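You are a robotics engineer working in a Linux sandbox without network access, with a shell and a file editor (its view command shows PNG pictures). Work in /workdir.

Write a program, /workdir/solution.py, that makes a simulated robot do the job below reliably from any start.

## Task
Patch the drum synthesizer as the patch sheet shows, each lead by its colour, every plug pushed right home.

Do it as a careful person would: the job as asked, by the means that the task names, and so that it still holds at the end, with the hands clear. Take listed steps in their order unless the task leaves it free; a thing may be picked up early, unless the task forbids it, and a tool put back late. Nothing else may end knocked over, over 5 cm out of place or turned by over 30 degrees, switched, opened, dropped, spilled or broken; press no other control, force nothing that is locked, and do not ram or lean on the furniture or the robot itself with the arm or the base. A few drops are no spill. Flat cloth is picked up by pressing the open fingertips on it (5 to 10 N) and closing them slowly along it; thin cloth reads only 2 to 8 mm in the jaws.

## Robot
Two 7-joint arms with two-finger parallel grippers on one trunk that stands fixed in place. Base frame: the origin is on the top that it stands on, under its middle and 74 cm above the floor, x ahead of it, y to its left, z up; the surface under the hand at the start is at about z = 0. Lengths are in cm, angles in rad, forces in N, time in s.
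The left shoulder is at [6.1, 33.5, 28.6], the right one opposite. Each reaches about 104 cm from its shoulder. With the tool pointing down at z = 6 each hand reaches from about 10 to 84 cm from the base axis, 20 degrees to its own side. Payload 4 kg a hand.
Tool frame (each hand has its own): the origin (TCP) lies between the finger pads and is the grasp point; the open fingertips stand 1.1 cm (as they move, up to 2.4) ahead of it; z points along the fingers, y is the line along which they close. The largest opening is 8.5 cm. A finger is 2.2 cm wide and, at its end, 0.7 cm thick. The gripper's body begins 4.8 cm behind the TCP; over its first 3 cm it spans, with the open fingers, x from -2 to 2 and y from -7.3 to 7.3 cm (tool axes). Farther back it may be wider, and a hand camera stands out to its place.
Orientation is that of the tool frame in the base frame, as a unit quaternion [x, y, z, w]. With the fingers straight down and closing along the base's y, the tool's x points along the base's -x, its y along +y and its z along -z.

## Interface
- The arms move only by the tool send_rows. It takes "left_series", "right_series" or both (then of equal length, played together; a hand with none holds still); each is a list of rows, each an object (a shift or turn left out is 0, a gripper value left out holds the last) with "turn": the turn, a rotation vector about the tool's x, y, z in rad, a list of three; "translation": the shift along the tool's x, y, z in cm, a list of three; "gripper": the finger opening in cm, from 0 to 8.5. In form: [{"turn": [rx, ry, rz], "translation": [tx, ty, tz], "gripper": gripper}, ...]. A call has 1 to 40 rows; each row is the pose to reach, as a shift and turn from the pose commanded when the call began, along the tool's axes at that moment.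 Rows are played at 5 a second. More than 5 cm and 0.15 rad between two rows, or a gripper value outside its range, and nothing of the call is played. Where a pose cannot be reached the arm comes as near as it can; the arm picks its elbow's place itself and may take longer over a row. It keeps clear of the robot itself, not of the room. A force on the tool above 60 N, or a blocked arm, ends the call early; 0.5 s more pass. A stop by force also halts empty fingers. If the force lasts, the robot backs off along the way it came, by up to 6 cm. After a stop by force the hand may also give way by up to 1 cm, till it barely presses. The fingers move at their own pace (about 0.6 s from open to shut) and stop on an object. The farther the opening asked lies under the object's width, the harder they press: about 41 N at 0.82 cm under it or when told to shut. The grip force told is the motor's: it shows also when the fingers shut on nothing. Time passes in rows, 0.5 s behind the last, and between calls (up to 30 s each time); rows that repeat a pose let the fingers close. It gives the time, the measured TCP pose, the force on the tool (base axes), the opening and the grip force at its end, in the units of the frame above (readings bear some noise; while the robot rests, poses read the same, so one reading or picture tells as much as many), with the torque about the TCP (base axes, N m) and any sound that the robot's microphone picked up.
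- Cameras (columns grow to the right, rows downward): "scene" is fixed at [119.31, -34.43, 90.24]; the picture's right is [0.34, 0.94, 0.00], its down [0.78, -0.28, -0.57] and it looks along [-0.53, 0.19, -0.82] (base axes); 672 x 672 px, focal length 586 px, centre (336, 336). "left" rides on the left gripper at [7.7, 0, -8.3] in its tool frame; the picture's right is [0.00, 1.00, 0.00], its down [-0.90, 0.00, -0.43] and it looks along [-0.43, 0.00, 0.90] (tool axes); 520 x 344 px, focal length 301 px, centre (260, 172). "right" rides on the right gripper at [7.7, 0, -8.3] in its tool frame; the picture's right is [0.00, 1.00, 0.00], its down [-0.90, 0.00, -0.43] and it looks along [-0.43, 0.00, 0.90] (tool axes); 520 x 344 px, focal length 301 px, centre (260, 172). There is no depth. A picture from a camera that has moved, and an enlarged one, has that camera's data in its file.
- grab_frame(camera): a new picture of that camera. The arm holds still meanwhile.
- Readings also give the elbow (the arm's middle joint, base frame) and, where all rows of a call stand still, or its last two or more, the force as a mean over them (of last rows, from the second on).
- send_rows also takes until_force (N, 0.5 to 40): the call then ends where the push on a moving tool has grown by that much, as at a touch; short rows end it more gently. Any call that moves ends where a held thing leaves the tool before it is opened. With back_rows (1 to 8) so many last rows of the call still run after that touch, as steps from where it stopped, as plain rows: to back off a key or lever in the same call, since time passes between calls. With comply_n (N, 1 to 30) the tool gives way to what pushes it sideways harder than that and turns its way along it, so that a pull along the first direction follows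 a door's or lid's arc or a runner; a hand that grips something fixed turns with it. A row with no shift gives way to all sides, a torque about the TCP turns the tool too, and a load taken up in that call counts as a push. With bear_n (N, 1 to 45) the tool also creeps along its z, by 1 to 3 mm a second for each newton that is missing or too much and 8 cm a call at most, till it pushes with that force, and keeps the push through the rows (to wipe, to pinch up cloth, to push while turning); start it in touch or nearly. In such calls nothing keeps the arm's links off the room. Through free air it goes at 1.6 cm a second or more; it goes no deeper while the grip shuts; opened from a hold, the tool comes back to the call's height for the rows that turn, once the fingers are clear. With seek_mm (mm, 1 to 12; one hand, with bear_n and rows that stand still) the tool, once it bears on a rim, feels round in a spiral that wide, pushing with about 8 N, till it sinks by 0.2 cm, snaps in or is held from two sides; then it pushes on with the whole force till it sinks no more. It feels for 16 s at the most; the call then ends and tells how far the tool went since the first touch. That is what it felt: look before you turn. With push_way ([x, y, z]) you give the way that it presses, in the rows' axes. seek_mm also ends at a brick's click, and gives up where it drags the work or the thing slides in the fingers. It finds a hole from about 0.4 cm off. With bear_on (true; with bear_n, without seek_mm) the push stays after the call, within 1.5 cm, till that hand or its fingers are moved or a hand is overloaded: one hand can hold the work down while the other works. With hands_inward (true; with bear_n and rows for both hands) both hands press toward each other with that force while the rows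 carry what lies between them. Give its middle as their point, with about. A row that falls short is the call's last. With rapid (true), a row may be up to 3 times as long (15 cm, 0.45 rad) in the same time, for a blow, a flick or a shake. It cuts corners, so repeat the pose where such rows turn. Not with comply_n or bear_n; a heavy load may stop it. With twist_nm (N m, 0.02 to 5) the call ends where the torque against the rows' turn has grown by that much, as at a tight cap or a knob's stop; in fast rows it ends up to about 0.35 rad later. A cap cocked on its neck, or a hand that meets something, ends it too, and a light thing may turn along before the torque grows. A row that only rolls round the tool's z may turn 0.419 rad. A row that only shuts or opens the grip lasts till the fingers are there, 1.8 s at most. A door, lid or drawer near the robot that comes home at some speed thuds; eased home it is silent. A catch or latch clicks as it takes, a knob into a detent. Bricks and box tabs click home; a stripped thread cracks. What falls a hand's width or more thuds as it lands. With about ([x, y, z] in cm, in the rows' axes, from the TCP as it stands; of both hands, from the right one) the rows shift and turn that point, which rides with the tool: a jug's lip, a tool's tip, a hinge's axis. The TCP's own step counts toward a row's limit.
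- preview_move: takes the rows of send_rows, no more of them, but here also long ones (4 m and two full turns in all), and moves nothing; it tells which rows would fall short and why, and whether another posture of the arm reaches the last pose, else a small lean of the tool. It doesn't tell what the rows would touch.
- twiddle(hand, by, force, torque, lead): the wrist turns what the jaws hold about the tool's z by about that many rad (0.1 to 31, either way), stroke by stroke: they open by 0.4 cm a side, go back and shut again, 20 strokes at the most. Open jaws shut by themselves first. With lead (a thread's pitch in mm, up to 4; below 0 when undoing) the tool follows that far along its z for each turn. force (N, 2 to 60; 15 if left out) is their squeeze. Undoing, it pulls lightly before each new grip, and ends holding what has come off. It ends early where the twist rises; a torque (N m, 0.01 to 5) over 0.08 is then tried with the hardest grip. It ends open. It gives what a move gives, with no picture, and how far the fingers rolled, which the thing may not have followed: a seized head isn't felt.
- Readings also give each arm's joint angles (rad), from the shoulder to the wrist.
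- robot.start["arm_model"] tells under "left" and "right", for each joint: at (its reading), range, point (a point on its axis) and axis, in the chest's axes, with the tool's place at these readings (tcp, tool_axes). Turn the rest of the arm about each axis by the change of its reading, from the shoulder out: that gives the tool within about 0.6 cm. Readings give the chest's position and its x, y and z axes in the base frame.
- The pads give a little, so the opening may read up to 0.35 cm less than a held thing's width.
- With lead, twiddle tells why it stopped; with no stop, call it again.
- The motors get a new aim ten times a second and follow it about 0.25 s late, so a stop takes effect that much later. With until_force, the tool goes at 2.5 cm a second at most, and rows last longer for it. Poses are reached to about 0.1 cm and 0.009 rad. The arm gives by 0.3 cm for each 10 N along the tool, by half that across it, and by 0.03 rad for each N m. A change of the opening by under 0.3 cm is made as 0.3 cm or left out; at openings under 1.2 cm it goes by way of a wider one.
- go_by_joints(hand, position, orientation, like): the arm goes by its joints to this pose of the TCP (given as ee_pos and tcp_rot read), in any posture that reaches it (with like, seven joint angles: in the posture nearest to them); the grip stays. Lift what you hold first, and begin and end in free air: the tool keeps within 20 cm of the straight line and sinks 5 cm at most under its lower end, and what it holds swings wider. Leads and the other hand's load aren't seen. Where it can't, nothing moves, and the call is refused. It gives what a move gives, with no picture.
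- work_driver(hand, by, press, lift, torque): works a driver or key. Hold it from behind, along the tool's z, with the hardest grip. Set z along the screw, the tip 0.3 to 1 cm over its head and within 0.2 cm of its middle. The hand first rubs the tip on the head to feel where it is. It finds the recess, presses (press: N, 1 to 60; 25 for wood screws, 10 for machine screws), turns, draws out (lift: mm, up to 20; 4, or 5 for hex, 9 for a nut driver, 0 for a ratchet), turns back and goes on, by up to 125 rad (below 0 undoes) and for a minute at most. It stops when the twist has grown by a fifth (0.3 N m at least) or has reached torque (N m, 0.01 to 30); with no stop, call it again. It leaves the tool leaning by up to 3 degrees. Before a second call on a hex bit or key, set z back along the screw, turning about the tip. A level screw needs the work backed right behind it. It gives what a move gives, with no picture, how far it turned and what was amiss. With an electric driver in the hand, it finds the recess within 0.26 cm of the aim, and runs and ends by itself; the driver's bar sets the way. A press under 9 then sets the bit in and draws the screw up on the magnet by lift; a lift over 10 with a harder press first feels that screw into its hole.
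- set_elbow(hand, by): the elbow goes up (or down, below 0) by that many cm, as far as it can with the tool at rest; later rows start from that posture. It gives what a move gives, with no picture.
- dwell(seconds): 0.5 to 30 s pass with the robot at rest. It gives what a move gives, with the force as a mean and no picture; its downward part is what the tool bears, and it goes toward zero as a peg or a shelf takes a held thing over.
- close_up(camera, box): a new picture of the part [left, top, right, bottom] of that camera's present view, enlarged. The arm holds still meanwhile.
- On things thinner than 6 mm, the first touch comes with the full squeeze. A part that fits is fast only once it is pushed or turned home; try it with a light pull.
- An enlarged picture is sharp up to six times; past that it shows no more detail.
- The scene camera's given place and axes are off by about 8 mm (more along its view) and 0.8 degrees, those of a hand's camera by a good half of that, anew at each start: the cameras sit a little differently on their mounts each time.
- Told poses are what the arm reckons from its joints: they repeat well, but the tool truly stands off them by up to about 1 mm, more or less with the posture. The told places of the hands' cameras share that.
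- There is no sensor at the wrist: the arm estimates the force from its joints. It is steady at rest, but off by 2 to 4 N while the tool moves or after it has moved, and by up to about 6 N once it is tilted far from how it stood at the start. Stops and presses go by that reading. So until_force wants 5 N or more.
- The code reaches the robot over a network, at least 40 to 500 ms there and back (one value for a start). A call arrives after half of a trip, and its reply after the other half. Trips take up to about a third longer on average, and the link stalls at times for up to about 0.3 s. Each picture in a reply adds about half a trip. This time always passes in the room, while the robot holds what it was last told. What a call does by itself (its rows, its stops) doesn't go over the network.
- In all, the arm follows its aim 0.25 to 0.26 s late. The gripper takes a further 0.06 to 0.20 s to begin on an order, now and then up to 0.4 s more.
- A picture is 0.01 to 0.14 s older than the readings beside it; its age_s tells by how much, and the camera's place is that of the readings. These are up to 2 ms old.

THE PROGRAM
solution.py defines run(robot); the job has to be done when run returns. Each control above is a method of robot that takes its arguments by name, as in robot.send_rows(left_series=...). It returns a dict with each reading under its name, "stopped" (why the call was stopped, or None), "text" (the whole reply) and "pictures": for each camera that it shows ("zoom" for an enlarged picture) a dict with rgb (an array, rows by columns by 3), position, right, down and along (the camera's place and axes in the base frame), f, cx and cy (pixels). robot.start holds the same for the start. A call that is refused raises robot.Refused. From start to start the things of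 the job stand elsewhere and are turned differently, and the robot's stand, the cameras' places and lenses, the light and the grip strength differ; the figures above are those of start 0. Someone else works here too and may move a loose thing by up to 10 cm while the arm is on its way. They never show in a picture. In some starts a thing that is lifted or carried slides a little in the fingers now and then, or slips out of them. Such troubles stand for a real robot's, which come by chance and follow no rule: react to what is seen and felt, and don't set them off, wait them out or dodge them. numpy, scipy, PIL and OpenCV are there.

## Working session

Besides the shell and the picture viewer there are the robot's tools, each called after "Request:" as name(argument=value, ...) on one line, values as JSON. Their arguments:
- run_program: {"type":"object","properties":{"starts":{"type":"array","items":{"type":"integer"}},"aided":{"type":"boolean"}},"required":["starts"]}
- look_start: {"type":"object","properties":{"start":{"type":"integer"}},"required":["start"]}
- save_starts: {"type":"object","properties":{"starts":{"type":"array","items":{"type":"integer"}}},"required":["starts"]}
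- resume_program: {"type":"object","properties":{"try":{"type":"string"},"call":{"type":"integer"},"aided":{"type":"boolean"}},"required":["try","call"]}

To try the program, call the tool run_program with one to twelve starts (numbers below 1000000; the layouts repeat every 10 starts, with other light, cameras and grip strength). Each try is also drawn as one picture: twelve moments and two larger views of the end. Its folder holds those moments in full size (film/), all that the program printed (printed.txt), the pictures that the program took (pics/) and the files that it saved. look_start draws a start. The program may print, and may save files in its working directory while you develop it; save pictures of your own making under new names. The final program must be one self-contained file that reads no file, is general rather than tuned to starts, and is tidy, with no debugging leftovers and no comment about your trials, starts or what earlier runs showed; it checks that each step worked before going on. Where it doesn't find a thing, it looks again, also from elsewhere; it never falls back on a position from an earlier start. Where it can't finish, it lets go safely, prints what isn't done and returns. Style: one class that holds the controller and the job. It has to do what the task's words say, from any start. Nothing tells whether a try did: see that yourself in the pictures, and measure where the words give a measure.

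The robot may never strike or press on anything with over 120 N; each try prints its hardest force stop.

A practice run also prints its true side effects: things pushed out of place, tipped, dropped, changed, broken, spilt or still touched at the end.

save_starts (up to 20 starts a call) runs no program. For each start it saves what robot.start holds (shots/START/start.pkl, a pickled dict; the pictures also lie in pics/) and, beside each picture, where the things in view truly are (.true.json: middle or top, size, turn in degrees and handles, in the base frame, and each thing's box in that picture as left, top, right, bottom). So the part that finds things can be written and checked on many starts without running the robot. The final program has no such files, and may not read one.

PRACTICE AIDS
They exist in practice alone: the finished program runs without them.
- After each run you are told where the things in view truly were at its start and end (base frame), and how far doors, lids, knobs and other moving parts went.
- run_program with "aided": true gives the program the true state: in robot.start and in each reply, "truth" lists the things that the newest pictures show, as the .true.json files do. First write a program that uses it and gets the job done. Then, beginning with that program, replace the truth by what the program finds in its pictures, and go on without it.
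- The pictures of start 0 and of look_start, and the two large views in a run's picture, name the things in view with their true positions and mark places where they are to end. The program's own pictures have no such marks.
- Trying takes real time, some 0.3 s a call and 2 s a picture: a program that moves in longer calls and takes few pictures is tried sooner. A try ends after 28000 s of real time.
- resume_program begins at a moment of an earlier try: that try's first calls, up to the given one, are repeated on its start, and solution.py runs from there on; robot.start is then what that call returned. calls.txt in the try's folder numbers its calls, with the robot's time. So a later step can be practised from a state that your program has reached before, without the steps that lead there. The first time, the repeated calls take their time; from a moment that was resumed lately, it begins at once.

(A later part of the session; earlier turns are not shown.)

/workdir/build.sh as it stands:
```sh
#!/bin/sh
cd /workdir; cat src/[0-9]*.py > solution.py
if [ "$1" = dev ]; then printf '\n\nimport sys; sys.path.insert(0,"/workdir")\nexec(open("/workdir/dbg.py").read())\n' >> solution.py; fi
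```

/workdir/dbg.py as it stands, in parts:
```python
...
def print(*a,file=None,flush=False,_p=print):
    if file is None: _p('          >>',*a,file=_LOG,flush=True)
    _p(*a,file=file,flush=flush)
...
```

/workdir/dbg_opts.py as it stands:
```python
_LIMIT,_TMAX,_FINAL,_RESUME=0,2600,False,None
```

Request:
run_program(starts=[74,104,114,100,101,102,103,107,108,109], aided=true)

```text
start 74: the program ran to its end; ended at 30 s after 22 calls; force stops 0; side effects: none; picture: runs/034_start74/film.png
truly, at the start (base frame, cm): red jack lead middle [70.8, -63.3, 0.3]; red jack plug middle [82.8, -54.3, 0.7], turned 135.0 degrees; red jack plug middle [79.8, -51.3, 0.7], turned 135.0 degrees; blue jack lead middle [37.3, -1.3, 1.4]; blue jack plug middle [49.4, 7.5, 1.8], turned 134.0 degrees; blue jack plug middle [46.5, 10.5, 1.8], turned 134.0 degrees; yellow jack lead middle [51.2, -15.7, 1.4]; yellow jack plug middle [63.4, -6.9, 1.8], turned 134.0 degrees; yellow jack plug middle [60.4, -3.9, 1.8], turned 134.0 degrees; white jack lead middle [87.8, -61.5, 0.3]; white jack plug middle [94.0, -47.6, 0.7], turned 164.0 degrees; white jack plug middle [89.8, -46.8, 0.7], turned 164.0 degrees; orange jack lead middle [84.5, -74.2, 0.4]; orange jack plug middle [91.8, -61.1, 0.7], turned 159.0 degrees; orange jack plug middle [87.9, -59.5, 0.7], turned 160.0 degrees; green jack lead middle [44.3, -8.5, 1.4]
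truly, at the end (base frame, cm): red jack lead middle [70.8, -63.3, 0.3]; red jack plug middle [82.8, -54.3, 0.7], turned 135.0 degrees; red jack plug middle [79.8, -51.3, 0.7], turned 135.0 degrees; blue jack lead middle [37.3, -1.3, 1.4]; blue jack plug middle [49.4, 7.5, 1.8], turned 134.0 degrees; blue jack plug middle [46.5, 10.5, 1.8], turned 134.0 degrees; yellow jack lead middle [51.2, -15.7, 1.4]; yellow jack plug middle [63.4, -6.9, 1.8], turned 134.0 degrees; yellow jack plug middle [60.4, -3.9, 1.8], turned 134.0 degrees; white jack lead middle [87.8, -61.5, 0.3]; white jack plug middle [94.0, -47.6, 0.7], turned 164.0 degrees; white jack plug middle [89.8, -46.8, 0.7], turned 164.0 degrees; orange jack lead middle [84.5, -74.2, 0.4]; orange jack plug middle [91.8, -61.1, 0.7], turned 159.0 degrees; orange jack plug middle [87.9, -59.5, 0.7], turned 160.0 degrees; green jack lead middle [44.3, -8.5, 1.4]

start 104: the program ran to its end; ended at 41 s after 23 calls; force stops 0; side effects: none; picture: runs/034_start104/film.png
truly, at the start (base frame, cm): red jack lead middle [70.8, -63.3, 0.3]; red jack plug middle [82.8, -54.2, 0.7], turned 135.0 degrees; red jack plug middle [79.8, -51.3, 0.7], turned 135.0 degrees; blue jack lead middle [37.3, -1.3, 1.4]; blue jack plug middle [49.4, 7.5, 1.8], turned 134.0 degrees; blue jack plug middle [46.5, 10.5, 1.8], turned 134.0 degrees; yellow jack lead middle [51.2, -15.7, 1.4]; yellow jack plug middle [63.4, -6.9, 1.8], turned 134.0 degrees; yellow jack plug middle [60.4, -3.9, 1.8], turned 134.0 degrees; white jack lead middle [87.8, -61.5, 0.3]; white jack plug middle [94.0, -47.6, 0.7], turned 164.0 degrees; white jack plug middle [89.8, -46.8, 0.7], turned 164.0 degrees; orange jack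 lead middle [84.5, -74.1, 0.4]; orange jack plug middle [91.8, -61.1, 0.7], turned 159.0 degrees; orange jack plug middle [87.9, -59.5, 0.7], turned 160.0 degrees; green jack lead middle [44.3, -8.5, 1.4]
truly, at the end (base frame, cm): red jack lead middle [70.8, -63.3, 0.3]; red jack plug middle [82.8, -54.2, 0.7], turned 135.0 degrees; red jack plug middle [79.8, -51.3, 0.7], turned 135.0 degrees; blue jack lead middle [37.3, -1.3, 1.4]; blue jack plug middle [49.4, 7.5, 1.8], turned 134.0 degrees; blue jack plug middle [46.5, 10.5, 1.8], turned 134.0 degrees; yellow jack lead middle [51.2, -15.7, 1.4]; yellow jack plug middle [63.4, -6.9, 1.8], turned 134.0 degrees; yellow jack plug middle [60.4, -3.9, 1.8], turned 134.0 degrees; white jack lead middle [87.8, -61.5, 0.3]; white jack plug middle [94.0, -47.6, 0.7], turned 164.0 degrees; white jack plug middle [89.8, -46.8, 0.7], turned 164.0 degrees; orange jack lead middle [84.5, -74.1, 0.4]; orange jack plug middle [91.8, -61.1, 0.7], turned 159.0 degrees; orange jack plug middle [87.9, -59.5, 0.7], turned 160.0 degrees; green jack lead middle [44.3, -8.5, 1.4]

start 114: the program ran to its end; ended at 34 s after 24 calls; force stops 0; side effects: none; picture: runs/034_start114/film.png
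truly, at the start (base frame, cm): red jack lead middle [70.8, -63.3, 0.3]; red jack plug middle [82.8, -54.3, 0.7], turned 135.0 degrees; red jack plug middle [79.8, -51.3, 0.7], turned 135.0 degrees; blue jack lead middle [37.3, -1.3, 1.4]; blue jack plug middle [49.4, 7.5, 1.8], turned 134.0 degrees; blue jack plug middle [46.5, 10.5, 1.8], turned 134.0 degrees; yellow jack lead middle [51.2, -15.7, 1.4]; yellow jack plug middle [63.4, -6.9, 1.8], turned 134.0 degrees; yellow jack plug middle [60.4, -3.9, 1.8], turned 134.0 degrees; white jack lead middle [87.8, -61.5, 0.3]; white jack plug middle [94.0, -47.6, 0.7], turned 164.0 degrees; white jack plug middle [89.8, -46.8, 0.7], turned 164.0 degrees; orange jack lead middle [84.5, -74.2, 0.4]; orange jack plug middle [91.8, -61.1, 0.7], turned 159.0 degrees; orange jack plug middle [87.9, -59.5, 0.7], turned 160.0 degrees; green jack lead middle [44.3, -8.5, 1.4]
truly, at the end (base frame, cm): red jack lead middle [70.8, -63.3, 0.3]; red jack plug middle [82.8, -54.3, 0.7], turned 135.0 degrees; red jack plug middle [79.8, -51.3, 0.7], turned 135.0 degrees; blue jack lead middle [37.3, -1.3, 1.4]; blue jack plug middle [49.4, 7.5, 1.8], turned 134.0 degrees; blue jack plug middle [46.5, 10.5, 1.8], turned 134.0 degrees; yellow jack lead middle [51.2, -15.7, 1.4]; yellow jack plug middle [63.4, -6.9, 1.8], turned 134.0 degrees; yellow jack plug middle [60.4, -3.9, 1.8], turned 134.0 degrees; white jack lead middle [87.8, -61.5, 0.3]; white jack plug middle [94.0, -47.6, 0.7], turned 164.0 degrees; white jack plug middle [89.8, -46.8, 0.7], turned 164.0 degrees; orange jack lead middle [84.5, -74.2, 0.4]; orange jack plug middle [91.8, -61.1, 0.7], turned 159.0 degrees; orange jack plug middle [87.9, -59.5, 0.7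], turned 160.0 degrees; green jack lead middle [44.3, -8.5, 1.4]

start 100: the program ran to its end; ended at 36 s after 22 calls; force stops 0; side effects: none; picture: runs/034_start100/film.png
truly, at the start (base frame, cm): red jack lead middle [68.1, -39.9, 0.3]; red jack plug middle [80.9, -32.0, 0.7], turned 134.0 degrees; red jack plug middle [78.0, -28.9, 0.7], turned 134.0 degrees; blue jack lead middle [25.0, 13.7, 1.4]; blue jack plug middle [34.0, 25.7, 1.8], turned 135.0 degrees; yellow jack lead middle [39.1, -0.5, 1.4]; yellow jack plug middle [51.1, 8.5, 1.8], turned 135.0 degrees; yellow jack plug middle [48.2, 11.5, 1.8], turned 135.0 degrees; white jack lead middle [75.3, -40.8, 0.8]; white jack plug middle [89.7, -37.2, 0.7], turned 112.0 degrees; white jack plug middle [88.1, -33.3, 0.7], turned 112.0 degrees; orange jack lead middle [61.2, -58.5, 0.3]; orange jack plug middle [71.3, -47.4, 0.7], turned 146.0 degrees; orange jack plug middle [67.9, -45.1, 0.7], turned 146.0 degrees; green jack lead middle [32.1, 6.6, 1.4]; green jack plug middle [44.1, 15.6, 1.8], turned 135.0 degrees
truly, at the end (base frame, cm): red jack lead middle [68.1, -39.9, 0.3]; red jack plug middle [80.9, -32.0, 0.7], turned 134.0 degrees; red jack plug middle [78.0, -28.9, 0.7], turned 134.0 degrees; blue jack lead middle [25.0, 13.7, 1.4]; blue jack plug middle [37.0, 22.7, 1.8], turned 135.0 degrees; blue jack plug middle [34.0, 25.7, 1.8], turned 135.0 degrees; yellow jack lead middle [39.1, -0.5, 1.4]; yellow jack plug middle [51.1, 8.5, 1.8], turned 135.0 degrees; yellow jack plug middle [48.2, 11.5, 1.8], turned 135.0 degrees; white jack lead middle [75.3, -40.8, 0.8]; white jack plug middle [89.7, -37.2, 0.7], turned 112.0 degrees; white jack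 plug middle [88.1, -33.3, 0.7], turned 112.0 degrees; orange jack lead middle [61.2, -58.5, 0.3]; orange jack plug middle [71.3, -47.4, 0.7], turned 146.0 degrees; orange jack plug middle [67.9, -45.1, 0.7], turned 146.0 degrees; green jack lead middle [32.1, 6.6, 1.4]

start 101: the program ran to its end; ended at 29 s after 22 calls; force stops 0; side effects: none; picture: runs/034_start101/film.png
truly, at the start (base frame, cm): red jack lead middle [84.6, 5.4, 0.4]; red jack plug middle [86.9, 20.3, 0.7], turned 179.0 degrees; red jack plug middle [82.7, 20.2, 0.7], turned 179.0 degrees; blue jack lead middle [17.9, 23.2, 1.4]; yellow jack lead middle [37.9, 23.1, 1.4]; yellow jack plug middle [40.1, 37.9, 1.8], turned 180.0 degrees; yellow jack plug middle [35.9, 37.9, 1.8], turned 180.0 degrees; white jack lead middle [96.4, -5.0, 0.3]; white jack plug middle [100.9, 9.3, 0.7], turned 171.0 degrees; white jack plug middle [96.8, 10.0, 0.7], turned 171.0 degrees; orange jack lead middle [89.7, 13.9, 0.3]; orange jack plug middle [98.7, 25.0, 0.7], turned 153.0 degrees; orange jack plug middle [96.0, 28.3, 0.7], turned 149.0 degrees; green jack lead middle [27.9, 23.1, 1.4]; green jack plug middle [30.1, 38.0, 1.8], turned 180.0 degrees; patch sheet middle [58.7, -3.9, 13.3], turned -180.0 degrees
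truly, at the end (base frame, cm): red jack lead middle [84.6, 5.4, 0.4]; red jack plug middle [86.9, 20.3, 0.7], turned 179.0 degrees; red jack plug middle [82.7, 20.2, 0.7], turned 179.0 degrees; blue jack lead middle [17.9, 23.2, 1.4]; blue jack plug middle [20.1, 38.0, 1.8], turned 180.0 degrees; blue jack plug middle [15.9, 38.1, 1.8], turned 180.0 degrees; yellow jack lead middle [37.9, 23.1, 1.4]; yellow jack plug middle [40.1, 37.9, 1.8], turned 180.0 degrees; yellow jack plug middle [35.9, 37.9, 1.8], turned 180.0 degrees; white jack lead middle [96.4, -5.0, 0.3]; white jack plug middle [100.9, 9.3, 0.7], turned 171.0 degrees; white jack plug middle [96.8, 10.0, 0.7], turned 171.0 degrees; orange jack lead middle [89.7, 13.9, 0.3]; orange jack plug middle [98.7, 25.0, 0.7], turned 153.0 degrees; orange jack plug middle [96.0, 28.3, 0.7], turned 149.0 degrees; green jack lead middle [27.9, 23.1, 1.4]

start 102: the program ran to its end; ended at 45 s after 23 calls; force stops 0; side effects: none; picture: runs/034_start102/film.png
truly, at the start (base frame, cm): red jack lead middle [60.2, -52.7, 0.3]; red jack plug middle [72.2, -43.6, 0.7], turned 135.0 degrees; red jack plug middle [69.2, -40.7, 0.7], turned 135.0 degrees; blue jack lead middle [26.4, 9.5, 1.4]; blue jack plug middle [38.7, 18.1, 1.8], turned 133.0 degrees; blue jack plug middle [35.8, 21.2, 1.8], turned 133.0 degrees; yellow jack lead middle [40.1, -5.2, 1.4]; yellow jack plug middle [52.4, 3.5, 1.8], turned 133.0 degrees; yellow jack plug middle [49.5, 6.6, 1.8], turned 133.0 degrees; white jack lead middle [78.6, -49.4, 0.3]; white jack plug middle [83.0, -35.0, 0.7], turned 171.0 degrees; white jack plug middle [78.8, -34.4, 0.7], turned 171.0 degrees; orange jack lead middle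 [60.9, -61.6, 0.3]; orange jack plug middle [73.9, -54.1, 0.7], turned 128.0 degrees; orange jack plug middle [71.3, -50.7, 0.7], turned 128.0 degrees; green jack lead middle [33.3, 2.2, 1.4]
truly, at the end (base frame, cm): red jack lead middle [60.2, -52.7, 0.3]; red jack plug middle [72.2, -43.6, 0.7], turned 135.0 degrees; red jack plug middle [69.2, -40.7, 0.7], turned 135.0 degrees; blue jack lead middle [26.4, 9.5, 1.4]; blue jack plug middle [38.7, 18.1, 1.8], turned 133.0 degrees; blue jack plug middle [35.8, 21.2, 1.8], turned 133.0 degrees; yellow jack lead middle [40.1, -5.2, 1.4]; yellow jack plug middle [52.4, 3.5, 1.8], turned 133.0 degrees; yellow jack plug middle [49.5, 6.6, 1.8], turned 133.0 degrees; white jack lead middle [78.6, -49.4, 0.3]; white jack plug middle [83.0, -35.0, 0.7], turned 171.0 degrees; white jack plug middle [78.8, -34.4, 0.7], turned 171.0 degrees; orange jack lead middle [60.9, -61.6, 0.3]; orange jack plug middle [73.9, -54.1, 0.7], turned 128.0 degrees; orange jack plug middle [71.3, -50.7, 0.7], turned 128.0 degrees; green jack lead middle [33.3, 2.2, 1.4]

start 103: the program ran to its end; ended at 36 s after 23 calls; force stops 0; side effects: none; picture: runs/034_start103/film.png
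truly, at the start (base frame, cm): red jack lead middle [71.5, -46.5, 0.3]; red jack plug middle [84.9, -42.0, 0.7], turned 101.0 degrees; red jack plug middle [84.0, -37.9, 0.7], turned 101.0 degrees; blue jack lead middle [28.7, 4.1, 1.4]; blue jack plug middle [40.9, 12.9, 1.8], turned 134.0 degrees; blue jack plug middle [37.9, 15.9, 1.8], turned 134.0 degrees; yellow jack lead middle [42.7, -10.3, 1.4]; yellow jack plug middle [54.8, -1.4, 1.8], turned 134.0 degrees; yellow jack plug middle [51.9, 1.6, 1.8], turned 134.0 degrees; white jack lead middle [65.5, -73.0, 0.3]; white jack plug middle [78.1, -64.8, 0.7], turned 131.0 degrees; white jack plug middle [75.3, -61.6, 0.7], turned 131.0 degrees; orange jack lead middle [69.0, -62.7, 0.3]; orange jack plug middle [80.5, -52.8, 0.7], turned 145.0 degrees; orange jack plug middle [77.1, -50.4, 0.7], turned 145.0 degrees; green jack lead middle [35.7, -3.1, 1.4]
truly, at the end (base frame, cm): red jack lead middle [71.5, -46.5, 0.3]; red jack plug middle [84.9, -42.0, 0.7], turned 101.0 degrees; red jack plug middle [84.0, -37.9, 0.7], turned 101.0 degrees; blue jack lead middle [28.7, 4.1, 1.4]; blue jack plug middle [40.9, 12.9, 1.8], turned 134.0 degrees; blue jack plug middle [37.9, 15.9, 1.8], turned 134.0 degrees; yellow jack lead middle [42.7, -10.3, 1.4]; yellow jack plug middle [54.8, -1.4, 1.8], turned 134.0 degrees; yellow jack plug middle [51.9, 1.6, 1.8], turned 134.0 degrees; white jack lead middle [65.5, -73.0, 0.3]; white jack plug middle [78.1, -64.8, 0.7], turned 131.0 degrees; white jack plug middle [75.3, -61.6, 0.7], turned 131.0 degrees; orange jack lead middle [69.0, -62.7, 0.3]; orange jack plug middle [80.5, -52.8, 0.7], turned 145.0 degrees; orange jack plug middle [77.1, -50.4, 0.7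], turned 145.0 degrees; green jack lead middle [35.7, -3.1, 1.4]

start 107: the program ran to its end; ended at 35 s after 23 calls; force stops 0; side effects: none; picture: runs/034_start107/film.png
truly, at the start (base frame, cm): red jack lead middle [60.2, -52.7, 0.3]; red jack plug middle [72.2, -43.6, 0.7], turned 135.0 degrees; red jack plug middle [69.2, -40.7, 0.7], turned 135.0 degrees; blue jack lead middle [25.9, 7.8, 1.4]; blue jack plug middle [38.0, 16.7, 1.8], turned 135.0 degrees; blue jack plug middle [35.0, 19.7, 1.8], turned 135.0 degrees; yellow jack lead middle [40.0, -6.5, 1.4]; yellow jack plug middle [52.1, 2.5, 1.8], turned 135.0 degrees; yellow jack plug middle [49.1, 5.5, 1.8], turned 135.0 degrees; white jack lead middle [79.6, -53.6, 0.3]; white jack plug middle [89.4, -42.4, 0.7], turned 149.0 degrees; white jack plug middle [85.9, -39.9, 0.7], turned 145.0 degrees; orange jack lead middle [75.3, -63.2, 0.4]; orange jack plug middle [81.0, -49.2, 0.7], turned 158.0 degrees; orange jack plug middle [77.2, -48.5, 0.7], turned 164.0 degrees; green jack lead middle [33.0, 0.7, 1.4]
truly, at the end (base frame, cm): red jack lead middle [60.2, -52.7, 0.3]; red jack plug middle [72.2, -43.6, 0.7], turned 135.0 degrees; red jack plug middle [69.2, -40.7, 0.7], turned 135.0 degrees; blue jack lead middle [25.9, 7.8, 1.4]; blue jack plug middle [38.0, 16.7, 1.8], turned 135.0 degrees; blue jack plug middle [35.0, 19.7, 1.8], turned 135.0 degrees; yellow jack lead middle [40.0, -6.5, 1.4]; yellow jack plug middle [52.1, 2.5, 1.8], turned 135.0 degrees; yellow jack plug middle [49.1, 5.5, 1.8], turned 135.0 degrees; white jack lead middle [79.6, -53.6, 0.3]; white jack plug middle [89.4, -42.4, 0.7], turned 149.0 degrees; white jack plug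 middle [85.9, -39.9, 0.7], turned 145.0 degrees; orange jack lead middle [75.3, -63.2, 0.4]; orange jack plug middle [81.0, -49.2, 0.7], turned 158.0 degrees; orange jack plug middle [77.2, -48.5, 0.7], turned 164.0 degrees; green jack lead middle [33.0, 0.7, 1.4]

start 108: the program ran to its end; ended at 43 s after 23 calls; force stops 0; side effects: none; picture: runs/034_start108/film.png
truly, at the start (base frame, cm): red jack lead middle [60.2, -45.6, 0.3]; red jack plug middle [72.2, -36.6, 0.7], turned 135.0 degrees; red jack plug middle [69.2, -33.6, 0.7], turned 135.0 degrees; blue jack lead middle [25.0, 13.7, 1.4]; blue jack plug middle [37.0, 22.7, 1.8], turned 135.0 degrees; blue jack plug middle [34.0, 25.7, 1.8], turned 135.0 degrees; yellow jack lead middle [39.1, -0.5, 1.4]; yellow jack plug middle [51.1, 8.5, 1.8], turned 135.0 degrees; yellow jack plug middle [48.2, 11.5, 1.8], turned 135.0 degrees; white jack lead middle [79.6, -49.3, 0.3]; white jack plug middle [89.3, -37.9, 0.7], turned 147.0 degrees; white jack plug middle [85.8, -35.6, 0.7], turned 147.0 degrees; orange jack lead middle [58.5, -58.7, 0.3]; orange jack plug middle [70.1, -49.2, 0.7], turned 137.0 degrees; orange jack plug middle [67.0, -46.3, 0.7], turned 137.0 degrees; green jack lead middle [32.1, 6.6, 1.4]
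truly, at the end (base frame, cm): red jack lead middle [60.2, -45.6, 0.3]; red jack plug middle [72.2, -36.6, 0.7], turned 135.0 degrees; red jack plug middle [69.2, -33.6, 0.7], turned 135.0 degrees; blue jack lead middle [25.0, 13.7, 1.4]; blue jack plug middle [37.0, 22.7, 1.8], turned 135.0 degrees; blue jack plug middle [34.0, 25.7, 1.8], turned 135.0 degrees; yellow jack lead middle [39.1, -0.5, 1.4]; yellow jack plug middle [51.1, 8.5, 1.8], turned 135.0 degrees; yellow jack plug middle [48.2, 11.5, 1.8], turned 135.0 degrees; white jack lead middle [79.6, -49.3, 0.3]; white jack plug middle [89.3, -37.9, 0.7], turned 147.0 degrees; white jack plug middle [85.8, -35.6, 0.7], turned 147.0 degrees; orange jack lead middle [58.5, -58.7, 0.3]; orange jack plug middle [70.1, -49.2, 0.7], turned 137.0 degrees; orange jack plug middle [67.0, -46.3, 0.7], turned 137.0 degrees; green jack lead middle [32.1, 6.6, 1.4]

start 109: the program ran to its end; ended at 30 s after 22 calls; force stops 0; side effects: none; picture: runs/034_start109/film.png
truly, at the start (base frame, cm): red jack lead middle [89.2, 14.9, 0.3]; red jack plug middle [89.0, 29.8, 0.7], turned -172.0 degrees; red jack plug middle [84.8, 29.4, 0.7], turned -171.0 degrees; blue jack lead middle [17.7, 23.4, 1.4]; blue jack plug middle [19.8, 38.3, 1.8], turned -180.0 degrees; blue jack plug middle [15.6, 38.3, 1.8], turned -180.0 degrees; yellow jack lead middle [37.8, 23.5, 1.4]; yellow jack plug middle [39.8, 38.4, 1.8], turned -180.0 degrees; yellow jack plug middle [35.6, 38.4, 1.8], turned -180.0 degrees; white jack lead middle [100.3, 18.7, 0.3]; white jack plug middle [101.2, 33.7, 0.7], turned -175.0 degrees; white jack plug middle [97.0, 33.3, 0.7], turned -175.0 degrees; orange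 jack lead middle [87.3, 3.2, 0.4]; orange jack plug middle [88.9, 18.1, 0.7], turned -178.0 degrees; orange jack plug middle [84.7, 18.0, 0.7], turned -178.0 degrees; green jack lead middle [27.8, 23.5, 1.4]
truly, at the end (base frame, cm): red jack lead middle [89.2, 14.9, 0.3]; red jack plug middle [89.0, 29.8, 0.7], turned -172.0 degrees; red jack plug middle [84.8, 29.4, 0.7], turned -171.0 degrees; blue jack lead middle [17.7, 23.4, 1.4]; blue jack plug middle [19.8, 38.3, 1.8], turned -180.0 degrees; blue jack plug middle [15.6, 38.3, 1.8], turned -180.0 degrees; yellow jack lead middle [37.8, 23.5, 1.4]; yellow jack plug middle [39.8, 38.4, 1.8], turned -180.0 degrees; yellow jack plug middle [35.6, 38.4, 1.8], turned -180.0 degrees; white jack lead middle [100.3, 18.7, 0.3]; white jack plug middle [101.2, 33.7, 0.7], turned -175.0 degrees; white jack plug middle [97.0, 33.3, 0.7], turned -175.0 degrees; orange jack lead middle [87.3, 3.2, 0.4]; orange jack plug middle [88.9, 18.1, 0.7], turned -178.0 degrees; orange jack plug middle [84.7, 18.0, 0.7], turned -178.0 degrees; green jack lead middle [27.8, 23.5, 1.4]
```

```bash
cd /workdir; for d in runs/034*; do echo $d; grep adjust $d/log.txt | sed -n '1p;$p' | sed 's/{.*//' ; done; cat > t55.py <<'E'
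from dev import *
for d in sorted(glob.glob('runs/034*')):
    views,states=pickle.load(open(d+'/states.pkl','rb')); st=pickle.loads(states[min(states)])[0]
    f=lambda p:(p-st['synth'][0])@st['synth'][1]
    print(d[-4:],st['patch']=={'red':[0,13],'orange':[4,14],'yellow':[2,12],'green':[5,15],'blue':[1,10],'white':[3,11]},f(st['mat'][0]),f(st['sheet'][0]),st['mount_error'][st['hand']][:3])
E
./build.sh; python3 t55.py
```

```text
runs/034_start100
   6    11 adjust 0.006 [16] [ 57.44 -15.87   6.7 ] 134.61 
  14    31 adjust 0.015 [16, 16, 15, 15, 13] [ 58.25 -14.41   6.68] 134.95 
runs/034_start101
   6    10 adjust 0.011 [16] [60.75 25.27  6.71] 179.06 
  14    24 adjust 0.014 [16, 16, 16, 16, 13] [61.37 26.63  6.72] 179.37 
runs/034_start102
   7    15 adjust 0.007 [16] [ 57.64 -19.41   6.7 ] 132.59 
  15    37 adjust 0.014 [16, 16, 15, 15, 13] [ 59.02 -19.41   6.69] 133.14 
runs/034_start103
   7    11 adjust 0.007 [16] [ 60.04 -26.36   6.69] 134.14 
  15    32 adjust 0.016 [16, 16, 15, 13, 13] [ 61.65 -24.59   6.75] 134.21 
runs/034_start104
   7    13 adjust 0.009 [16] [ 68.1  -30.75   6.69] 134.00 
  15    35 adjust 0.015 [16, 16, 15, 15, 10] [ 70.2  -30.     6.68] 134.04 
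runs/034_start107
   7    12 adjust 0.005 [16] [ 58.42 -20.49   6.7 ] 134.49 
  15    32 adjust 0.012 [16, 16, 15, 15, 10] [ 59.15 -20.49   6.71] 134.44 
runs/034_start108
   7    15 adjust 0.011 [16] [ 57.38 -14.37   6.7 ] 135.55 
  15    36 adjust 0.017 [16, 16, 15, 15, 13] [ 58.29 -14.33   6.72] 135.04 
runs/034_start109
   6    10 adjust 0.017 [16] [61.18 27.29  6.71] 179.49 
  14    25 adjust 0.016 [16, 16, 15, 16, 13] [61.19 27.45  6.74] -179.63 
runs/034_start114
   7    13 adjust 0.015 [16] [ 70.56 -30.27   6.7 ] 134.40 
  16    30 adjust 0.018 [16, 16, 15, 16, 11] [ 70.12 -30.02   6.7 ] 134.50 
runs/034_start74
   6    10 adjust 0.008 [16] [ 68.32 -28.12   6.7 ] 133.78 
  14    28 adjust 0.014 [16, 16, 15, 15, 12] [ 70.4  -29.93   6.68] 134.10 Traceback (most recent call last):
  File "/workdir/t55.py", line 3, in <module>
    views,states=pickle.load(open(d+'/states.pkl','rb')); st=pickle.loads(states[min(states)])[0]
                             ~~~~^^^^^^^^^^^^^^^^^^^^^^
FileNotFoundError: [Errno 2] No such file or directory: 'runs/034_start100/states.pkl'
```

```bash
cd /workdir && echo "_LIMIT,_TMAX,_FINAL,_RESUME=99,2600,False,None" > dbg_opts.py && ./build.sh && python3 -m py_compile solution.py && cp -r src old/src_035 && cp solution.py old/solution_035.py && grep -cE "open\(|exec\(|pickle|/workdir" solution.py; awk 'length>120' solution.py | wc -l
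```

```text
0
0
```

Request:
run_program(starts=[80,81,82,83,84,85,86,87,88,89])

```text
start 80: the program ran to its end; ended at 994 s after 584 calls; force stops 0; side effects: none; picture: runs/035_start80/film.png
truly, at the start (base frame, cm): red jack lead middle [68.1, -39.9, 0.3]; red jack plug middle [80.9, -32.0, 0.7], turned 134.0 degrees; red jack plug middle [78.0, -28.9, 0.7], turned 134.0 degrees; blue jack lead middle [25.0, 13.7, 1.4]; blue jack plug middle [37.0, 22.7, 1.8], turned 135.0 degrees; blue jack plug middle [34.0, 25.7, 1.8], turned 135.0 degrees; yellow jack lead middle [39.1, -0.5, 1.4]; yellow jack plug middle [51.1, 8.5, 1.8], turned 135.0 degrees; yellow jack plug middle [48.2, 11.5, 1.8], turned 135.0 degrees; white jack lead middle [75.3, -40.8, 0.8]; white jack plug middle [89.7, -37.2, 0.7], turned 112.0 degrees; white jack plug middle [88.1, -33.3, 0.7], turned 112.0 degrees; orange jack lead middle [61.2, -58.5, 0.3]; orange jack plug middle [71.3, -47.4, 0.7], turned 146.0 degrees; orange jack plug middle [67.9, -45.1, 0.7], turned 146.0 degrees; green jack lead middle [32.1, 6.6, 1.4]
truly, at the end (base frame, cm): red jack lead middle [56.7, -16.6, 11.2]; red jack plug middle [56.7, -8.1, 7.5], turned 149.0 degrees; red jack plug middle [65.7, -26.0, 7.5], turned 1.0 degrees; blue jack lead middle [58.4, -22.6, 11.0]; blue jack plug middle [64.8, -16.2, 7.5], turned -16.0 degrees; blue jack plug middle [63.0, -23.3, 7.5], turned 90.0 degrees; yellow jack lead middle [53.9, -19.1, 9.6]; yellow jack plug middle [59.4, -10.8, 7.5], turned -151.0 degrees; yellow jack plug middle [60.3, -20.7, 7.5], turned -142.0 degrees; white jack lead middle [54.8, -20.6, 10.6]; white jack plug middle [57.6, -18.0, 7.5],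 turned -166.0 degrees; white jack plug middle [62.1, -13.5, 7.5], turned 16.0 degrees; orange jack lead middle [62.9, -11.9, 10.7]; orange jack plug middle [54.0, -5.4, 7.5], turned -151.0 degrees; orange jack plug middle [54.9, -15.3, 7.5], turned -119.0 degrees; green jack lead middle [46.1, -11.4, 9.1]
All leads are patched.

start 81: the program ran to its end; ended at 2516 s after 1324 calls; force stops 1, the hardest at 77 N; side effects: ps orange a on the floor; ps orange lead was torn off its end; picture: runs/035_start81/film.png
truly, at the start (base frame, cm): red jack lead middle [84.6, 5.4, 0.4]; red jack plug middle [86.9, 20.2, 0.7], turned 179.0 degrees; red jack plug middle [82.7, 20.2, 0.7], turned 179.0 degrees; blue jack lead middle [17.9, 23.2, 1.4]; yellow jack lead middle [37.9, 23.0, 1.4]; yellow jack plug middle [40.1, 37.9, 1.8], turned 180.0 degrees; yellow jack plug middle [35.9, 37.9, 1.8], turned 180.0 degrees; white jack lead middle [96.4, -5.0, 0.3]; white jack plug middle [100.9, 9.3, 0.7], turned 171.0 degrees; white jack plug middle [96.8, 10.0, 0.7], turned 171.0 degrees; orange jack lead middle [89.7, 13.9, 0.3]; orange jack plug middle [98.7, 24.9, 0.7], turned 153.0 degrees; orange jack plug middle [96.0, 28.3, 0.7], turned 149.0 degrees; green jack lead middle [27.9, 23.1, 1.4]; drum synthesizer volume knob middle [48.6, 17.9, 7.5], turned to 130.0 degrees (shut 0.0, open 270.0); patch sheet middle [58.7, -3.9, 13.3], turned -180.0 degrees
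truly, at the end (base frame, cm): red jack lead middle [61.2, 22.3, 11.6]; red jack plug middle [73.6, 27.0, 7.5], turned 138.0 degrees; red jack plug middle [54.4, 32.7, 7.5], turned -121.0 degrees; blue jack lead middle [59.9, 26.3, 10.3]; blue jack plug middle [65.7, 33.1, 7.5], turned -177.0 degrees; blue jack plug middle [69.8, 26.8, 7.5], turned 151.0 degrees; yellow jack lead middle [64.6, 32.7, 12.2]; yellow jack plug middle [66.0, 26.7, 7.5], turned -135.0 degrees; yellow jack plug middle [58.2, 32.8, 7.5], turned -61.0 degrees; white jack lead middle [62.1, 34.7, 8.7]; white jack plug middle [62.0, 32.9, 7.5], turned 90.0 degrees; white jack plug middle [62.2, 26.5, 7.5], turned 36.0 degrees; orange jack lead middle [50.7, 37.6, 5.0]; orange jack plug middle [94.0, 56.4, -73.3], turned -162.0 degrees; orange jack plug middle [50.6, 32.5, 7.5], turned 70.0 degrees; green jack lead middle [51.9, 22.4, 10.8]
truly, parts that move: drum synthesizer volume knob turns from 0 (shut) to 270 (open) degrees: 130 at the start, 130 to 130 on the way, 130 at the end; drum synthesizer decay knob turns from 0 (shut) to 270 (open) degrees: 70 at the start, 70 to 70 on the way, 70 at the end; drum synthesizer tempo knob turns from 0 (shut) to 270 (open) degrees: 100 at the start, 100 to 100 on the way, 100 at the end; drum synthesizer tune knob turns from 0 (shut) to 270 (open) degrees: 160 at the start, 160 to 160 on the way, 160 at the end
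The red lead: the fingers did not close on the cable.
The yellow lead: the plug toppled.
The red lead: the fingers did not close on the cable.
The red lead: the arm met something.
The orange lead: its plug lies where it cannot be taken.
The orange lead: no plug was found within reach.
The orange lead: no plug was found within reach.
The yellow lead: the arm met something.
The yellow lead: its plug lies where it cannot be taken.
The yellow lead: its plug lies where it cannot be taken.
The yellow lead: the plug has to be taken anew.
The orange lead: no plug was found within reach.
The orange lead: no plug was found within reach.
The orange lead: the plug has moved.
The orange lead: the hand met something.
The orange lead: no plug was found within reach.
The orange lead: the fingers did not close on the barrel.
Not done: orange.

start 82: the program ran to its end; ended at 1072 s after 569 calls; force stops 0; side effects: none; picture: runs/035_start82/film.png
truly, at the start (base frame, cm): red jack lead middle [60.2, -52.7, 0.3]; red jack plug middle [72.2, -43.6, 0.7], turned 135.0 degrees; red jack plug middle [69.2, -40.7, 0.7], turned 135.0 degrees; blue jack lead middle [26.4, 9.5, 1.4]; blue jack plug middle [38.7, 18.1, 1.8], turned 133.0 degrees; blue jack plug middle [35.8, 21.2, 1.8], turned 133.0 degrees; yellow jack lead middle [40.1, -5.2, 1.4]; yellow jack plug middle [52.4, 3.5, 1.8], turned 133.0 degrees; yellow jack plug middle [49.5, 6.6, 1.8], turned 133.0 degrees; white jack lead middle [78.6, -49.4, 0.3]; white jack plug middle [83.0, -35.0, 0.7], turned 171.0 degrees; white jack plug middle [78.8, -34.4, 0.7], turned 171.0 degrees; orange jack lead middle [60.9, -61.6, 0.3]; orange jack plug middle [73.9, -54.1, 0.7], turned 128.0 degrees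; orange jack plug middle [71.3, -50.7, 0.7], turned 128.0 degrees; green jack lead middle [33.3, 2.2, 1.4]
truly, at the end (base frame, cm): red jack lead middle [57.1, -23.8, 13.0]; red jack plug middle [65.8, -31.5, 7.5], turned -14.0 degrees; red jack plug middle [57.5, -13.3, 7.5], turned -121.0 degrees; blue jack lead middle [70.2, -21.2, 9.6]; blue jack plug middle [65.2, -21.6, 7.5], turned 0.0 degrees; blue jack plug middle [63.2, -28.8, 7.5], turned 45.0 degrees; yellow jack lead middle [53.7, -20.8, 11.7]; yellow jack plug middle [60.0, -16.1, 7.5], turned -166.0 degrees; yellow jack plug middle [60.6, -26.0, 7.5], turned 62.0 degrees; white jack lead middle [57.3, -27.1, 10.0]; white jack plug middle [58.0, -23.2, 7.5], turned -28.0 degrees; white jack plug middle [62.6, -18.9, 7.5], turned -171.0 degrees; orange jack lead middle [62.6, -18.2, 8.7]; orange jack plug middle [54.8, -10.5, 7.5], turned 151.0 degrees; orange jack plug middle [55.4, -20.5, 7.5], turned -161.0 degrees; green jack lead middle [48.4, -17.6, 10.2]
All leads are patched.

start 83: the program ran to its end; ended at 1046 s after 581 calls; force stops 0; side effects: none; picture: runs/035_start83/film.png
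truly, at the start (base frame, cm): red jack lead middle [71.5, -46.5, 0.3]; red jack plug middle [84.9, -42.0, 0.7], turned 101.0 degrees; red jack plug middle [84.0, -37.9, 0.7], turned 101.0 degrees; blue jack lead middle [28.7, 4.1, 1.4]; blue jack plug middle [40.9, 12.9, 1.8], turned 134.0 degrees; blue jack plug middle [37.9, 15.9, 1.8], turned 134.0 degrees; yellow jack lead middle [42.7, -10.3, 1.4]; yellow jack plug middle [54.8, -1.4, 1.8], turned 134.0 degrees; yellow jack plug middle [51.9, 1.6, 1.8], turned 134.0 degrees; white jack lead middle [65.5, -73.0, 0.3]; white jack plug middle [78.1, -64.8, 0.7], turned 131.0 degrees; white jack plug middle [75.3, -61.6, 0.7], turned 131.0 degrees; orange jack lead middle [69.0, -62.7, 0.3]; orange jack plug middle [80.5, -52.8, 0.7], turned 145.0 degrees; orange jack plug middle [77.1, -50.4, 0.7], turned 145.0 degrees; green jack lead middle [35.7, -3.1, 1.4]
truly, at the end (base frame, cm): red jack lead middle [60.2, -28.8, 10.0]; red jack plug middle [60.2, -18.2, 7.5], turned 14.0 degrees; red jack plug middle [68.9, -36.2, 7.5], turned -13.0 degrees; blue jack lead middle [65.6, -24.6, 12.1]; blue jack plug middle [68.2, -26.4, 7.5], turned -165.0 degrees; blue jack plug middle [66.3, -33.5, 7.5], turned -90.0 degrees; yellow jack lead middle [57.2, -29.5, 9.0]; yellow jack plug middle [62.9, -20.9, 7.5], turned -164.0 degrees; yellow jack plug middle [63.6, -30.8, 7.5], turned -143.0 degrees; white jack lead middle [69.8, -30.3, 10.3]; white jack plug middle [65.5, -23.6, 7.5], turned 104.0 degrees; white jack plug middle [61.0, -28.1, 7.5], turned -122.0 degrees; orange jack lead middle [65.4, -20.0, 8.4]; orange jack plug middle [57.6, -15.5, 7.5], turned 59.0 degrees; orange jack plug middle [58.3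, -25.4, 7.5], turned -130.0 degrees; green jack lead middle [50.2, -22.4, 10.3]
All leads are patched.

start 84: the program ran to its end; ended at 1323 s after 680 calls; force stops 0; side effects: none; picture: runs/035_start84/film.png
truly, at the start (base frame, cm): red jack lead middle [70.8, -63.3, 0.3]; red jack plug middle [82.8, -54.2, 0.7], turned 135.0 degrees; red jack plug middle [79.8, -51.3, 0.7], turned 135.0 degrees; blue jack lead middle [37.3, -1.3, 1.4]; blue jack plug middle [49.4, 7.5, 1.8], turned 134.0 degrees; blue jack plug middle [46.5, 10.5, 1.8], turned 134.0 degrees; yellow jack lead middle [51.2, -15.7, 1.4]; yellow jack plug middle [63.4, -6.9, 1.8], turned 134.0 degrees; yellow jack plug middle [60.4, -3.9, 1.8], turned 134.0 degrees; white jack lead middle [87.8, -61.5, 0.3]; white jack plug middle [94.0, -47.6, 0.7], turned 164.0 degrees; white jack plug middle [89.8, -46.8, 0.7], turned 164.0 degrees; orange jack lead middle [84.5, -74.1, 0.4]; orange jack plug middle [91.8, -61.1, 0.7], turned 159.0 degrees; orange jack plug middle [87.9, -59.5, 0.7], turned 160.0 degrees; green jack lead middle [44.3, -8.5, 1.4]
truly, at the end (base frame, cm): red jack lead middle [68.3, -36.4, 9.6]; red jack plug middle [68.6, -23.8, 7.5], turned 163.0 degrees; red jack plug middle [77.0, -42.0, 7.5], turned -134.0 degrees; blue jack lead middle [83.4, -33.1, 11.6]; blue jack plug middle [76.4, -32.1, 7.5], turned -30.0 degrees; blue jack plug middle [74.4, -39.2, 7.5], turned -44.0 degrees; yellow jack lead middle [65.4, -34.3, 10.4]; yellow jack plug middle [71.2, -26.5, 7.5], turned -151.0 degrees; yellow jack plug middle [71.8, -36.4, 7.5], turned -108.0 degrees; white jack lead middle [70.8, -35.2, 9.8]; white jack plug middle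 [73.8, -29.3, 7.5], turned 8.0 degrees; white jack plug middle [69.2, -33.7, 7.5], turned -10.0 degrees; orange jack lead middle [74.2, -27.1, 9.0]; orange jack plug middle [66.0, -21.0, 7.5], turned 103.0 degrees; orange jack plug middle [66.6, -30.9, 7.5], turned -132.0 degrees; green jack lead middle [61.1, -29.0, 10.4]
All leads are patched.

start 85: the program ran to its end; ended at 1251 s after 679 calls; force stops 0; side effects: none; picture: runs/035_start85/film.png
truly, at the start (base frame, cm): red jack lead middle [54.7, -50.9, 0.3]; red jack plug middle [66.8, -42.0, 0.7], turned 134.0 degrees; red jack plug middle [63.9, -39.0, 0.7], turned 134.0 degrees; blue jack lead middle [25.0, 13.7, 1.4]; blue jack plug middle [37.0, 22.7, 1.8], turned 135.0 degrees; blue jack plug middle [34.0, 25.7, 1.8], turned 135.0 degrees; yellow jack lead middle [39.1, -0.5, 1.4]; yellow jack plug middle [51.1, 8.5, 1.8], turned 135.0 degrees; yellow jack plug middle [48.2, 11.5, 1.8], turned 135.0 degrees; white jack lead middle [68.7, -60.7, 0.4]; white jack plug middle [79.6, -50.4, 0.7], turned 141.0 degrees; white jack plug middle [76.3, -47.7, 0.7], turned 141.0 degrees; orange jack lead middle [76.9, -46.0, 0.3]; orange jack plug middle [87.2, -35.1, 0.7], turned 145.0 degrees; orange jack plug middle [83.8, -32.7, 0.7], turned 145.0 degrees; green jack lead middle [32.1, 6.6, 1.4]
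truly, at the end (base frame, cm): red jack lead middle [59.1, -18.1, 13.4]; red jack plug middle [58.4, -9.8, 7.5], turned 71.0 degrees; red jack plug middle [66.3, -28.2, 7.5], turned -2.0 degrees; blue jack lead middle [61.2, -27.0, 10.9]; blue jack plug middle [66.0, -18.3, 7.5], turned -7.0 degrees; blue jack plug middle [63.8, -25.4, 7.5], turned 132.0 degrees; yellow jack lead middle [55.3, -21.0, 9.2]; yellow jack plug middle [60.9, -12.6, 7.5], turned -152.0 degrees; yellow jack plug middle [61.3, -22.5, 7.5], turned -100.0 degrees; white jack lead middle [64.5, -25.8, 9.6]; white jack plug middle [63.5, -15.5, 7.5], turned 147.0 degrees; white jack plug middle [58.7, -19.7, 7.5], turned 175.0 degrees; orange jack lead middle [54.6, -14.0, 9.7]; orange jack plug middle [55.9, -6.9, 7.5], turned -20.0 degrees; orange jack plug middle [56.2, -16.9, 7.5], turned -44.0 degrees; green jack lead middle [52.0, -7.6, 9.2]
The white lead: the arm fell short.
The red lead: the arm met something.
Stopped: the arm met something.
All leads are patched.

start 86: the program ran to its end; ended at 1048 s after 572 calls; force stops 0; side effects: none; picture: runs/035_start86/film.png
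truly, at the start (base frame, cm): red jack lead middle [63.5, -42.3, 0.3]; red jack plug middle [75.5, -33.4, 0.7], turned 134.0 degrees; red jack plug middle [72.6, -30.4, 0.7], turned 134.0 degrees; blue jack lead middle [25.0, 13.7, 1.4]; blue jack plug middle [37.0, 22.7, 1.8], turned 135.0 degrees; blue jack plug middle [34.0, 25.7, 1.8], turned 135.0 degrees; yellow jack lead middle [39.1, -0.5, 1.4]; yellow jack plug middle [51.1, 8.5, 1.8], turned 135.0 degrees; yellow jack plug middle [48.2, 11.5, 1.8], turned 135.0 degrees; white jack lead middle [71.4, -57.6, 0.4]; white jack plug middle [82.7, -47.7, 0.8], turned 139.0 degrees; white jack plug middle [79.1, -44.7, 0.7], turned 142.0 degrees; orange jack lead middle [81.2, -49.3, 0.3]; orange jack plug middle [87.6, -35.7, 0.7], turned 163.0 degrees; orange jack plug middle [83.6, -34.4, 0.7], turned 163.0 degrees; green jack lead middle [32.1, 6.6, 1.4]
truly, at the end (base frame, cm): red jack lead middle [67.6, -16.6, 9.6]; red jack plug middle [56.6, -8.2, 7.5], turned 161.0 degrees; red jack plug middle [65.5, -26.1, 7.5], turned -158.0 degrees; blue jack lead middle [71.2, -22.7, 11.2]; blue jack plug middle [64.7, -16.2, 7.5], turned -16.0 degrees; blue jack plug middle [62.9, -23.5, 7.5], turned -15.0 degrees; yellow jack lead middle [53.6, -19.6, 8.9]; yellow jack plug middle [59.3, -10.9, 7.5], turned -149.0 degrees; yellow jack plug middle [60.1, -20.8, 7.5], turned -143.0 degrees; white jack lead middle [65.3, -11.9, 8.4]; white jack plug middle [62.0, -13.6, 7.5], turned 15.0 degrees; white jack plug middle [57.5, -18.1, 7.5], turned -91.0 degrees; orange jack lead middle [62.6, -10.4, 11.5]; orange jack plug middle [53.9, -5.5, 7.5], turned 164.0 degrees; orange jack plug middle [54.8, -15.4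, 7.5], turned -134.0 degrees; green jack lead middle [49.1, -13.7, 9.1]
All leads are patched.

start 87: the program ran to its end; ended at 1041 s after 590 calls; force stops 0; side effects: none; picture: runs/035_start87/film.png
truly, at the start (base frame, cm): red jack lead middle [60.2, -52.7, 0.3]; red jack plug middle [72.2, -43.6, 0.7], turned 135.0 degrees; red jack plug middle [69.2, -40.7, 0.7], turned 135.0 degrees; blue jack lead middle [25.9, 7.8, 1.4]; blue jack plug middle [38.0, 16.7, 1.8], turned 135.0 degrees; blue jack plug middle [35.0, 19.7, 1.8], turned 135.0 degrees; yellow jack lead middle [40.0, -6.5, 1.4]; yellow jack plug middle [52.1, 2.5, 1.8], turned 135.0 degrees; yellow jack plug middle [49.1, 5.5, 1.8], turned 135.0 degrees; white jack lead middle [79.6, -53.6, 0.3]; white jack plug middle [89.4, -42.4, 0.7], turned 149.0 degrees; white jack plug middle [85.9, -39.9, 0.7], turned 145.0 degrees; orange jack lead middle [75.3, -63.2, 0.4]; orange jack plug middle [81.0, -49.2, 0.7], turned 158.0 degrees; orange jack plug middle [77.2, -48.5, 0.7], turned 164.0 degrees; green jack lead middle [33.0, 0.7, 1.4]
truly, at the end (base frame, cm): red jack lead middle [68.6, -23.0, 9.5]; red jack plug middle [57.6, -14.2, 7.5], turned 149.0 degrees; red jack plug middle [66.4, -32.1, 7.5], turned -154.0 degrees; blue jack lead middle [59.1, -30.0, 9.9]; blue jack plug middle [65.6, -22.3, 7.5], turned -165.0 degrees; blue jack plug middle [63.8, -29.4, 7.5], turned -125.0 degrees; yellow jack lead middle [53.2, -21.9, 9.9]; yellow jack plug middle [60.3, -16.8, 7.5], turned -11.0 degrees; yellow jack plug middle [61.1, -26.8, 7.5], turned 178.0 degrees; white jack lead middle [55.8, -27.3, 10.0]; white jack plug middle [58.4, -24.1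, 7.5], turned -89.0 degrees; white jack plug middle [63.0, -19.6, 7.5], turned -166.0 degrees; orange jack lead middle [56.9, -22.8, 11.4]; orange jack plug middle [54.9, -11.5, 7.5], turned -150.0 degrees; orange jack plug middle [55.7, -21.3, 7.5], turned 2.0 degrees; green jack lead middle [48.9, -17.8, 9.0]
All leads are patched.

start 88: the program ran to its end; ended at 1057 s after 579 calls; force stops 0; side effects: none; picture: runs/035_start88/film.png
truly, at the start (base frame, cm): red jack lead middle [60.2, -45.6, 0.3]; red jack plug middle [72.2, -36.6, 0.7], turned 135.0 degrees; red jack plug middle [69.2, -33.6, 0.7], turned 135.0 degrees; blue jack lead middle [25.0, 13.7, 1.4]; blue jack plug middle [37.0, 22.7, 1.8], turned 135.0 degrees; blue jack plug middle [34.0, 25.7, 1.8], turned 135.0 degrees; yellow jack lead middle [39.1, -0.5, 1.4]; yellow jack plug middle [51.1, 8.5, 1.8], turned 135.0 degrees; yellow jack plug middle [48.2, 11.5, 1.8], turned 135.0 degrees; white jack lead middle [79.6, -49.3, 0.3]; white jack plug middle [89.3, -37.9, 0.7], turned 147.0 degrees; white jack plug middle [85.8, -35.6, 0.7], turned 147.0 degrees; orange jack lead middle [58.5, -58.7, 0.3]; orange jack plug middle [70.1, -49.2, 0.7], turned 137.0 degrees; orange jack plug middle [67.0, -46.3, 0.7], turned 137.0 degrees; green jack lead middle [32.1, 6.6, 1.4]
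truly, at the end (base frame, cm): red jack lead middle [67.6, -15.9, 8.7]; red jack plug middle [56.7, -8.1, 7.5], turned 117.0 degrees; red jack plug middle [65.7, -26.0, 7.5], turned -157.0 degrees; blue jack lead middle [71.0, -22.9, 10.6]; blue jack plug middle [64.8, -16.2, 7.5], turned -15.0 degrees; blue jack plug middle [63.0, -23.4, 7.5], turned -30.0 degrees; yellow jack lead middle [53.2, -15.8, 11.8]; yellow jack plug middle [59.4, -10.8, 7.5], turned -152.0 degrees; yellow jack plug middle [60.3, -20.7, 7.5], turned 47.0 degrees; white jack lead middle [56.5, -21.7, 10.2]; white jack plug middle [57.6, -18.0, 7.5], turned -42.0 degrees; white jack plug middle [62.1, -13.5, 7.5], turned -172.0 degrees; orange jack lead middle [62.8, -10.0, 9.0]; orange jack plug middle [54.1, -5.4, 7.5], turned -148.0 degrees; orange jack plug middle [54.9, -15.3, 7.5], turned -131.0 degrees; green jack lead middle [47.4, -12.4, 10.2]
All leads are patched.

start 89: the program ran to its end; ended at 1160 s after 611 calls; force stops 0; side effects: none; picture: runs/035_start89/film.png
truly, at the start (base frame, cm): red jack lead middle [89.2, 14.9, 0.3]; red jack plug middle [89.0, 29.8, 0.7], turned -172.0 degrees; red jack plug middle [84.8, 29.4, 0.7], turned -171.0 degrees; blue jack lead middle [17.7, 23.4, 1.4]; yellow jack lead middle [37.8, 23.5, 1.4]; yellow jack plug middle [39.8, 38.4, 1.8], turned -180.0 degrees; yellow jack plug middle [35.6, 38.4, 1.8], turned -180.0 degrees; white jack lead middle [100.3, 18.7, 0.3]; white jack plug middle [101.2, 33.7, 0.7], turned -175.0 degrees; white jack plug middle [97.0, 33.3, 0.7], turned -175.0 degrees; orange jack lead middle [87.3, 3.2, 0.4]; orange jack plug middle [88.9, 18.1, 0.7], turned -178.0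 degrees; orange jack plug middle [84.7, 18.0, 0.7], turned -178.0 degrees; green jack lead middle [27.8, 23.5, 1.4]; green jack plug middle [29.8, 38.4, 1.8], turned -180.0 degrees; green jack plug middle [25.6, 38.3, 1.8], turned -180.0 degrees
truly, at the end (base frame, cm): red jack lead middle [63.4, 21.5, 11.2]; red jack plug middle [55.6, 30.5, 7.5], turned 138.0 degrees; red jack plug middle [74.6, 24.1, 7.5], turned -109.0 degrees; blue jack lead middle [62.3, 22.3, 13.3]; blue jack plug middle [67.0, 30.5, 7.5], turned -179.0 degrees; blue jack plug middle [70.9, 24.1, 7.5], turned -120.0 degrees; yellow jack lead middle [58.5, 20.7, 10.1]; yellow jack plug middle [59.4, 30.5, 7.5], turned -179.0 degrees; yellow jack plug middle [67.0, 24.1, 7.5], turned -167.0 degrees; white jack lead middle [67.8, 25.1, 11.1]; white jack plug middle [63.2, 24.1, 7.5], turned 43.0 degrees; white jack plug middle [63.2, 30.5, 7.5], turned -178.0 degrees; orange jack lead middle [57.9, 33.3, 8.0]; orange jack plug middle [51.8, 30.5, 7.5], turned 139.0 degrees; orange jack plug middle [59.4, 24.1, 7.5], turned -78.0 degrees; green jack lead middle [48.5, 20.5, 11.0]
truly, parts that move: drum synthesizer tune knob turns from 0 (shut) to 270 (open) degrees: 160 at the start, 160 to 160 on the way, 160 at the end; drum synthesizer volume knob turns from 0 (shut) to 270 (open) degrees: 130 at the start, 130 to 130 on the way, 130 at the end; drum synthesizer tempo knob turns from 0 (shut) to 270 (open) degrees: 100 at the start, 100 to 100 on the way, 100 at the end; drum synthesizer decay knob turns from 0 (shut) to 270 (open) degrees: 70 at the start, 70 to 70 on the way, 70 at the end
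All leads are patched.
```

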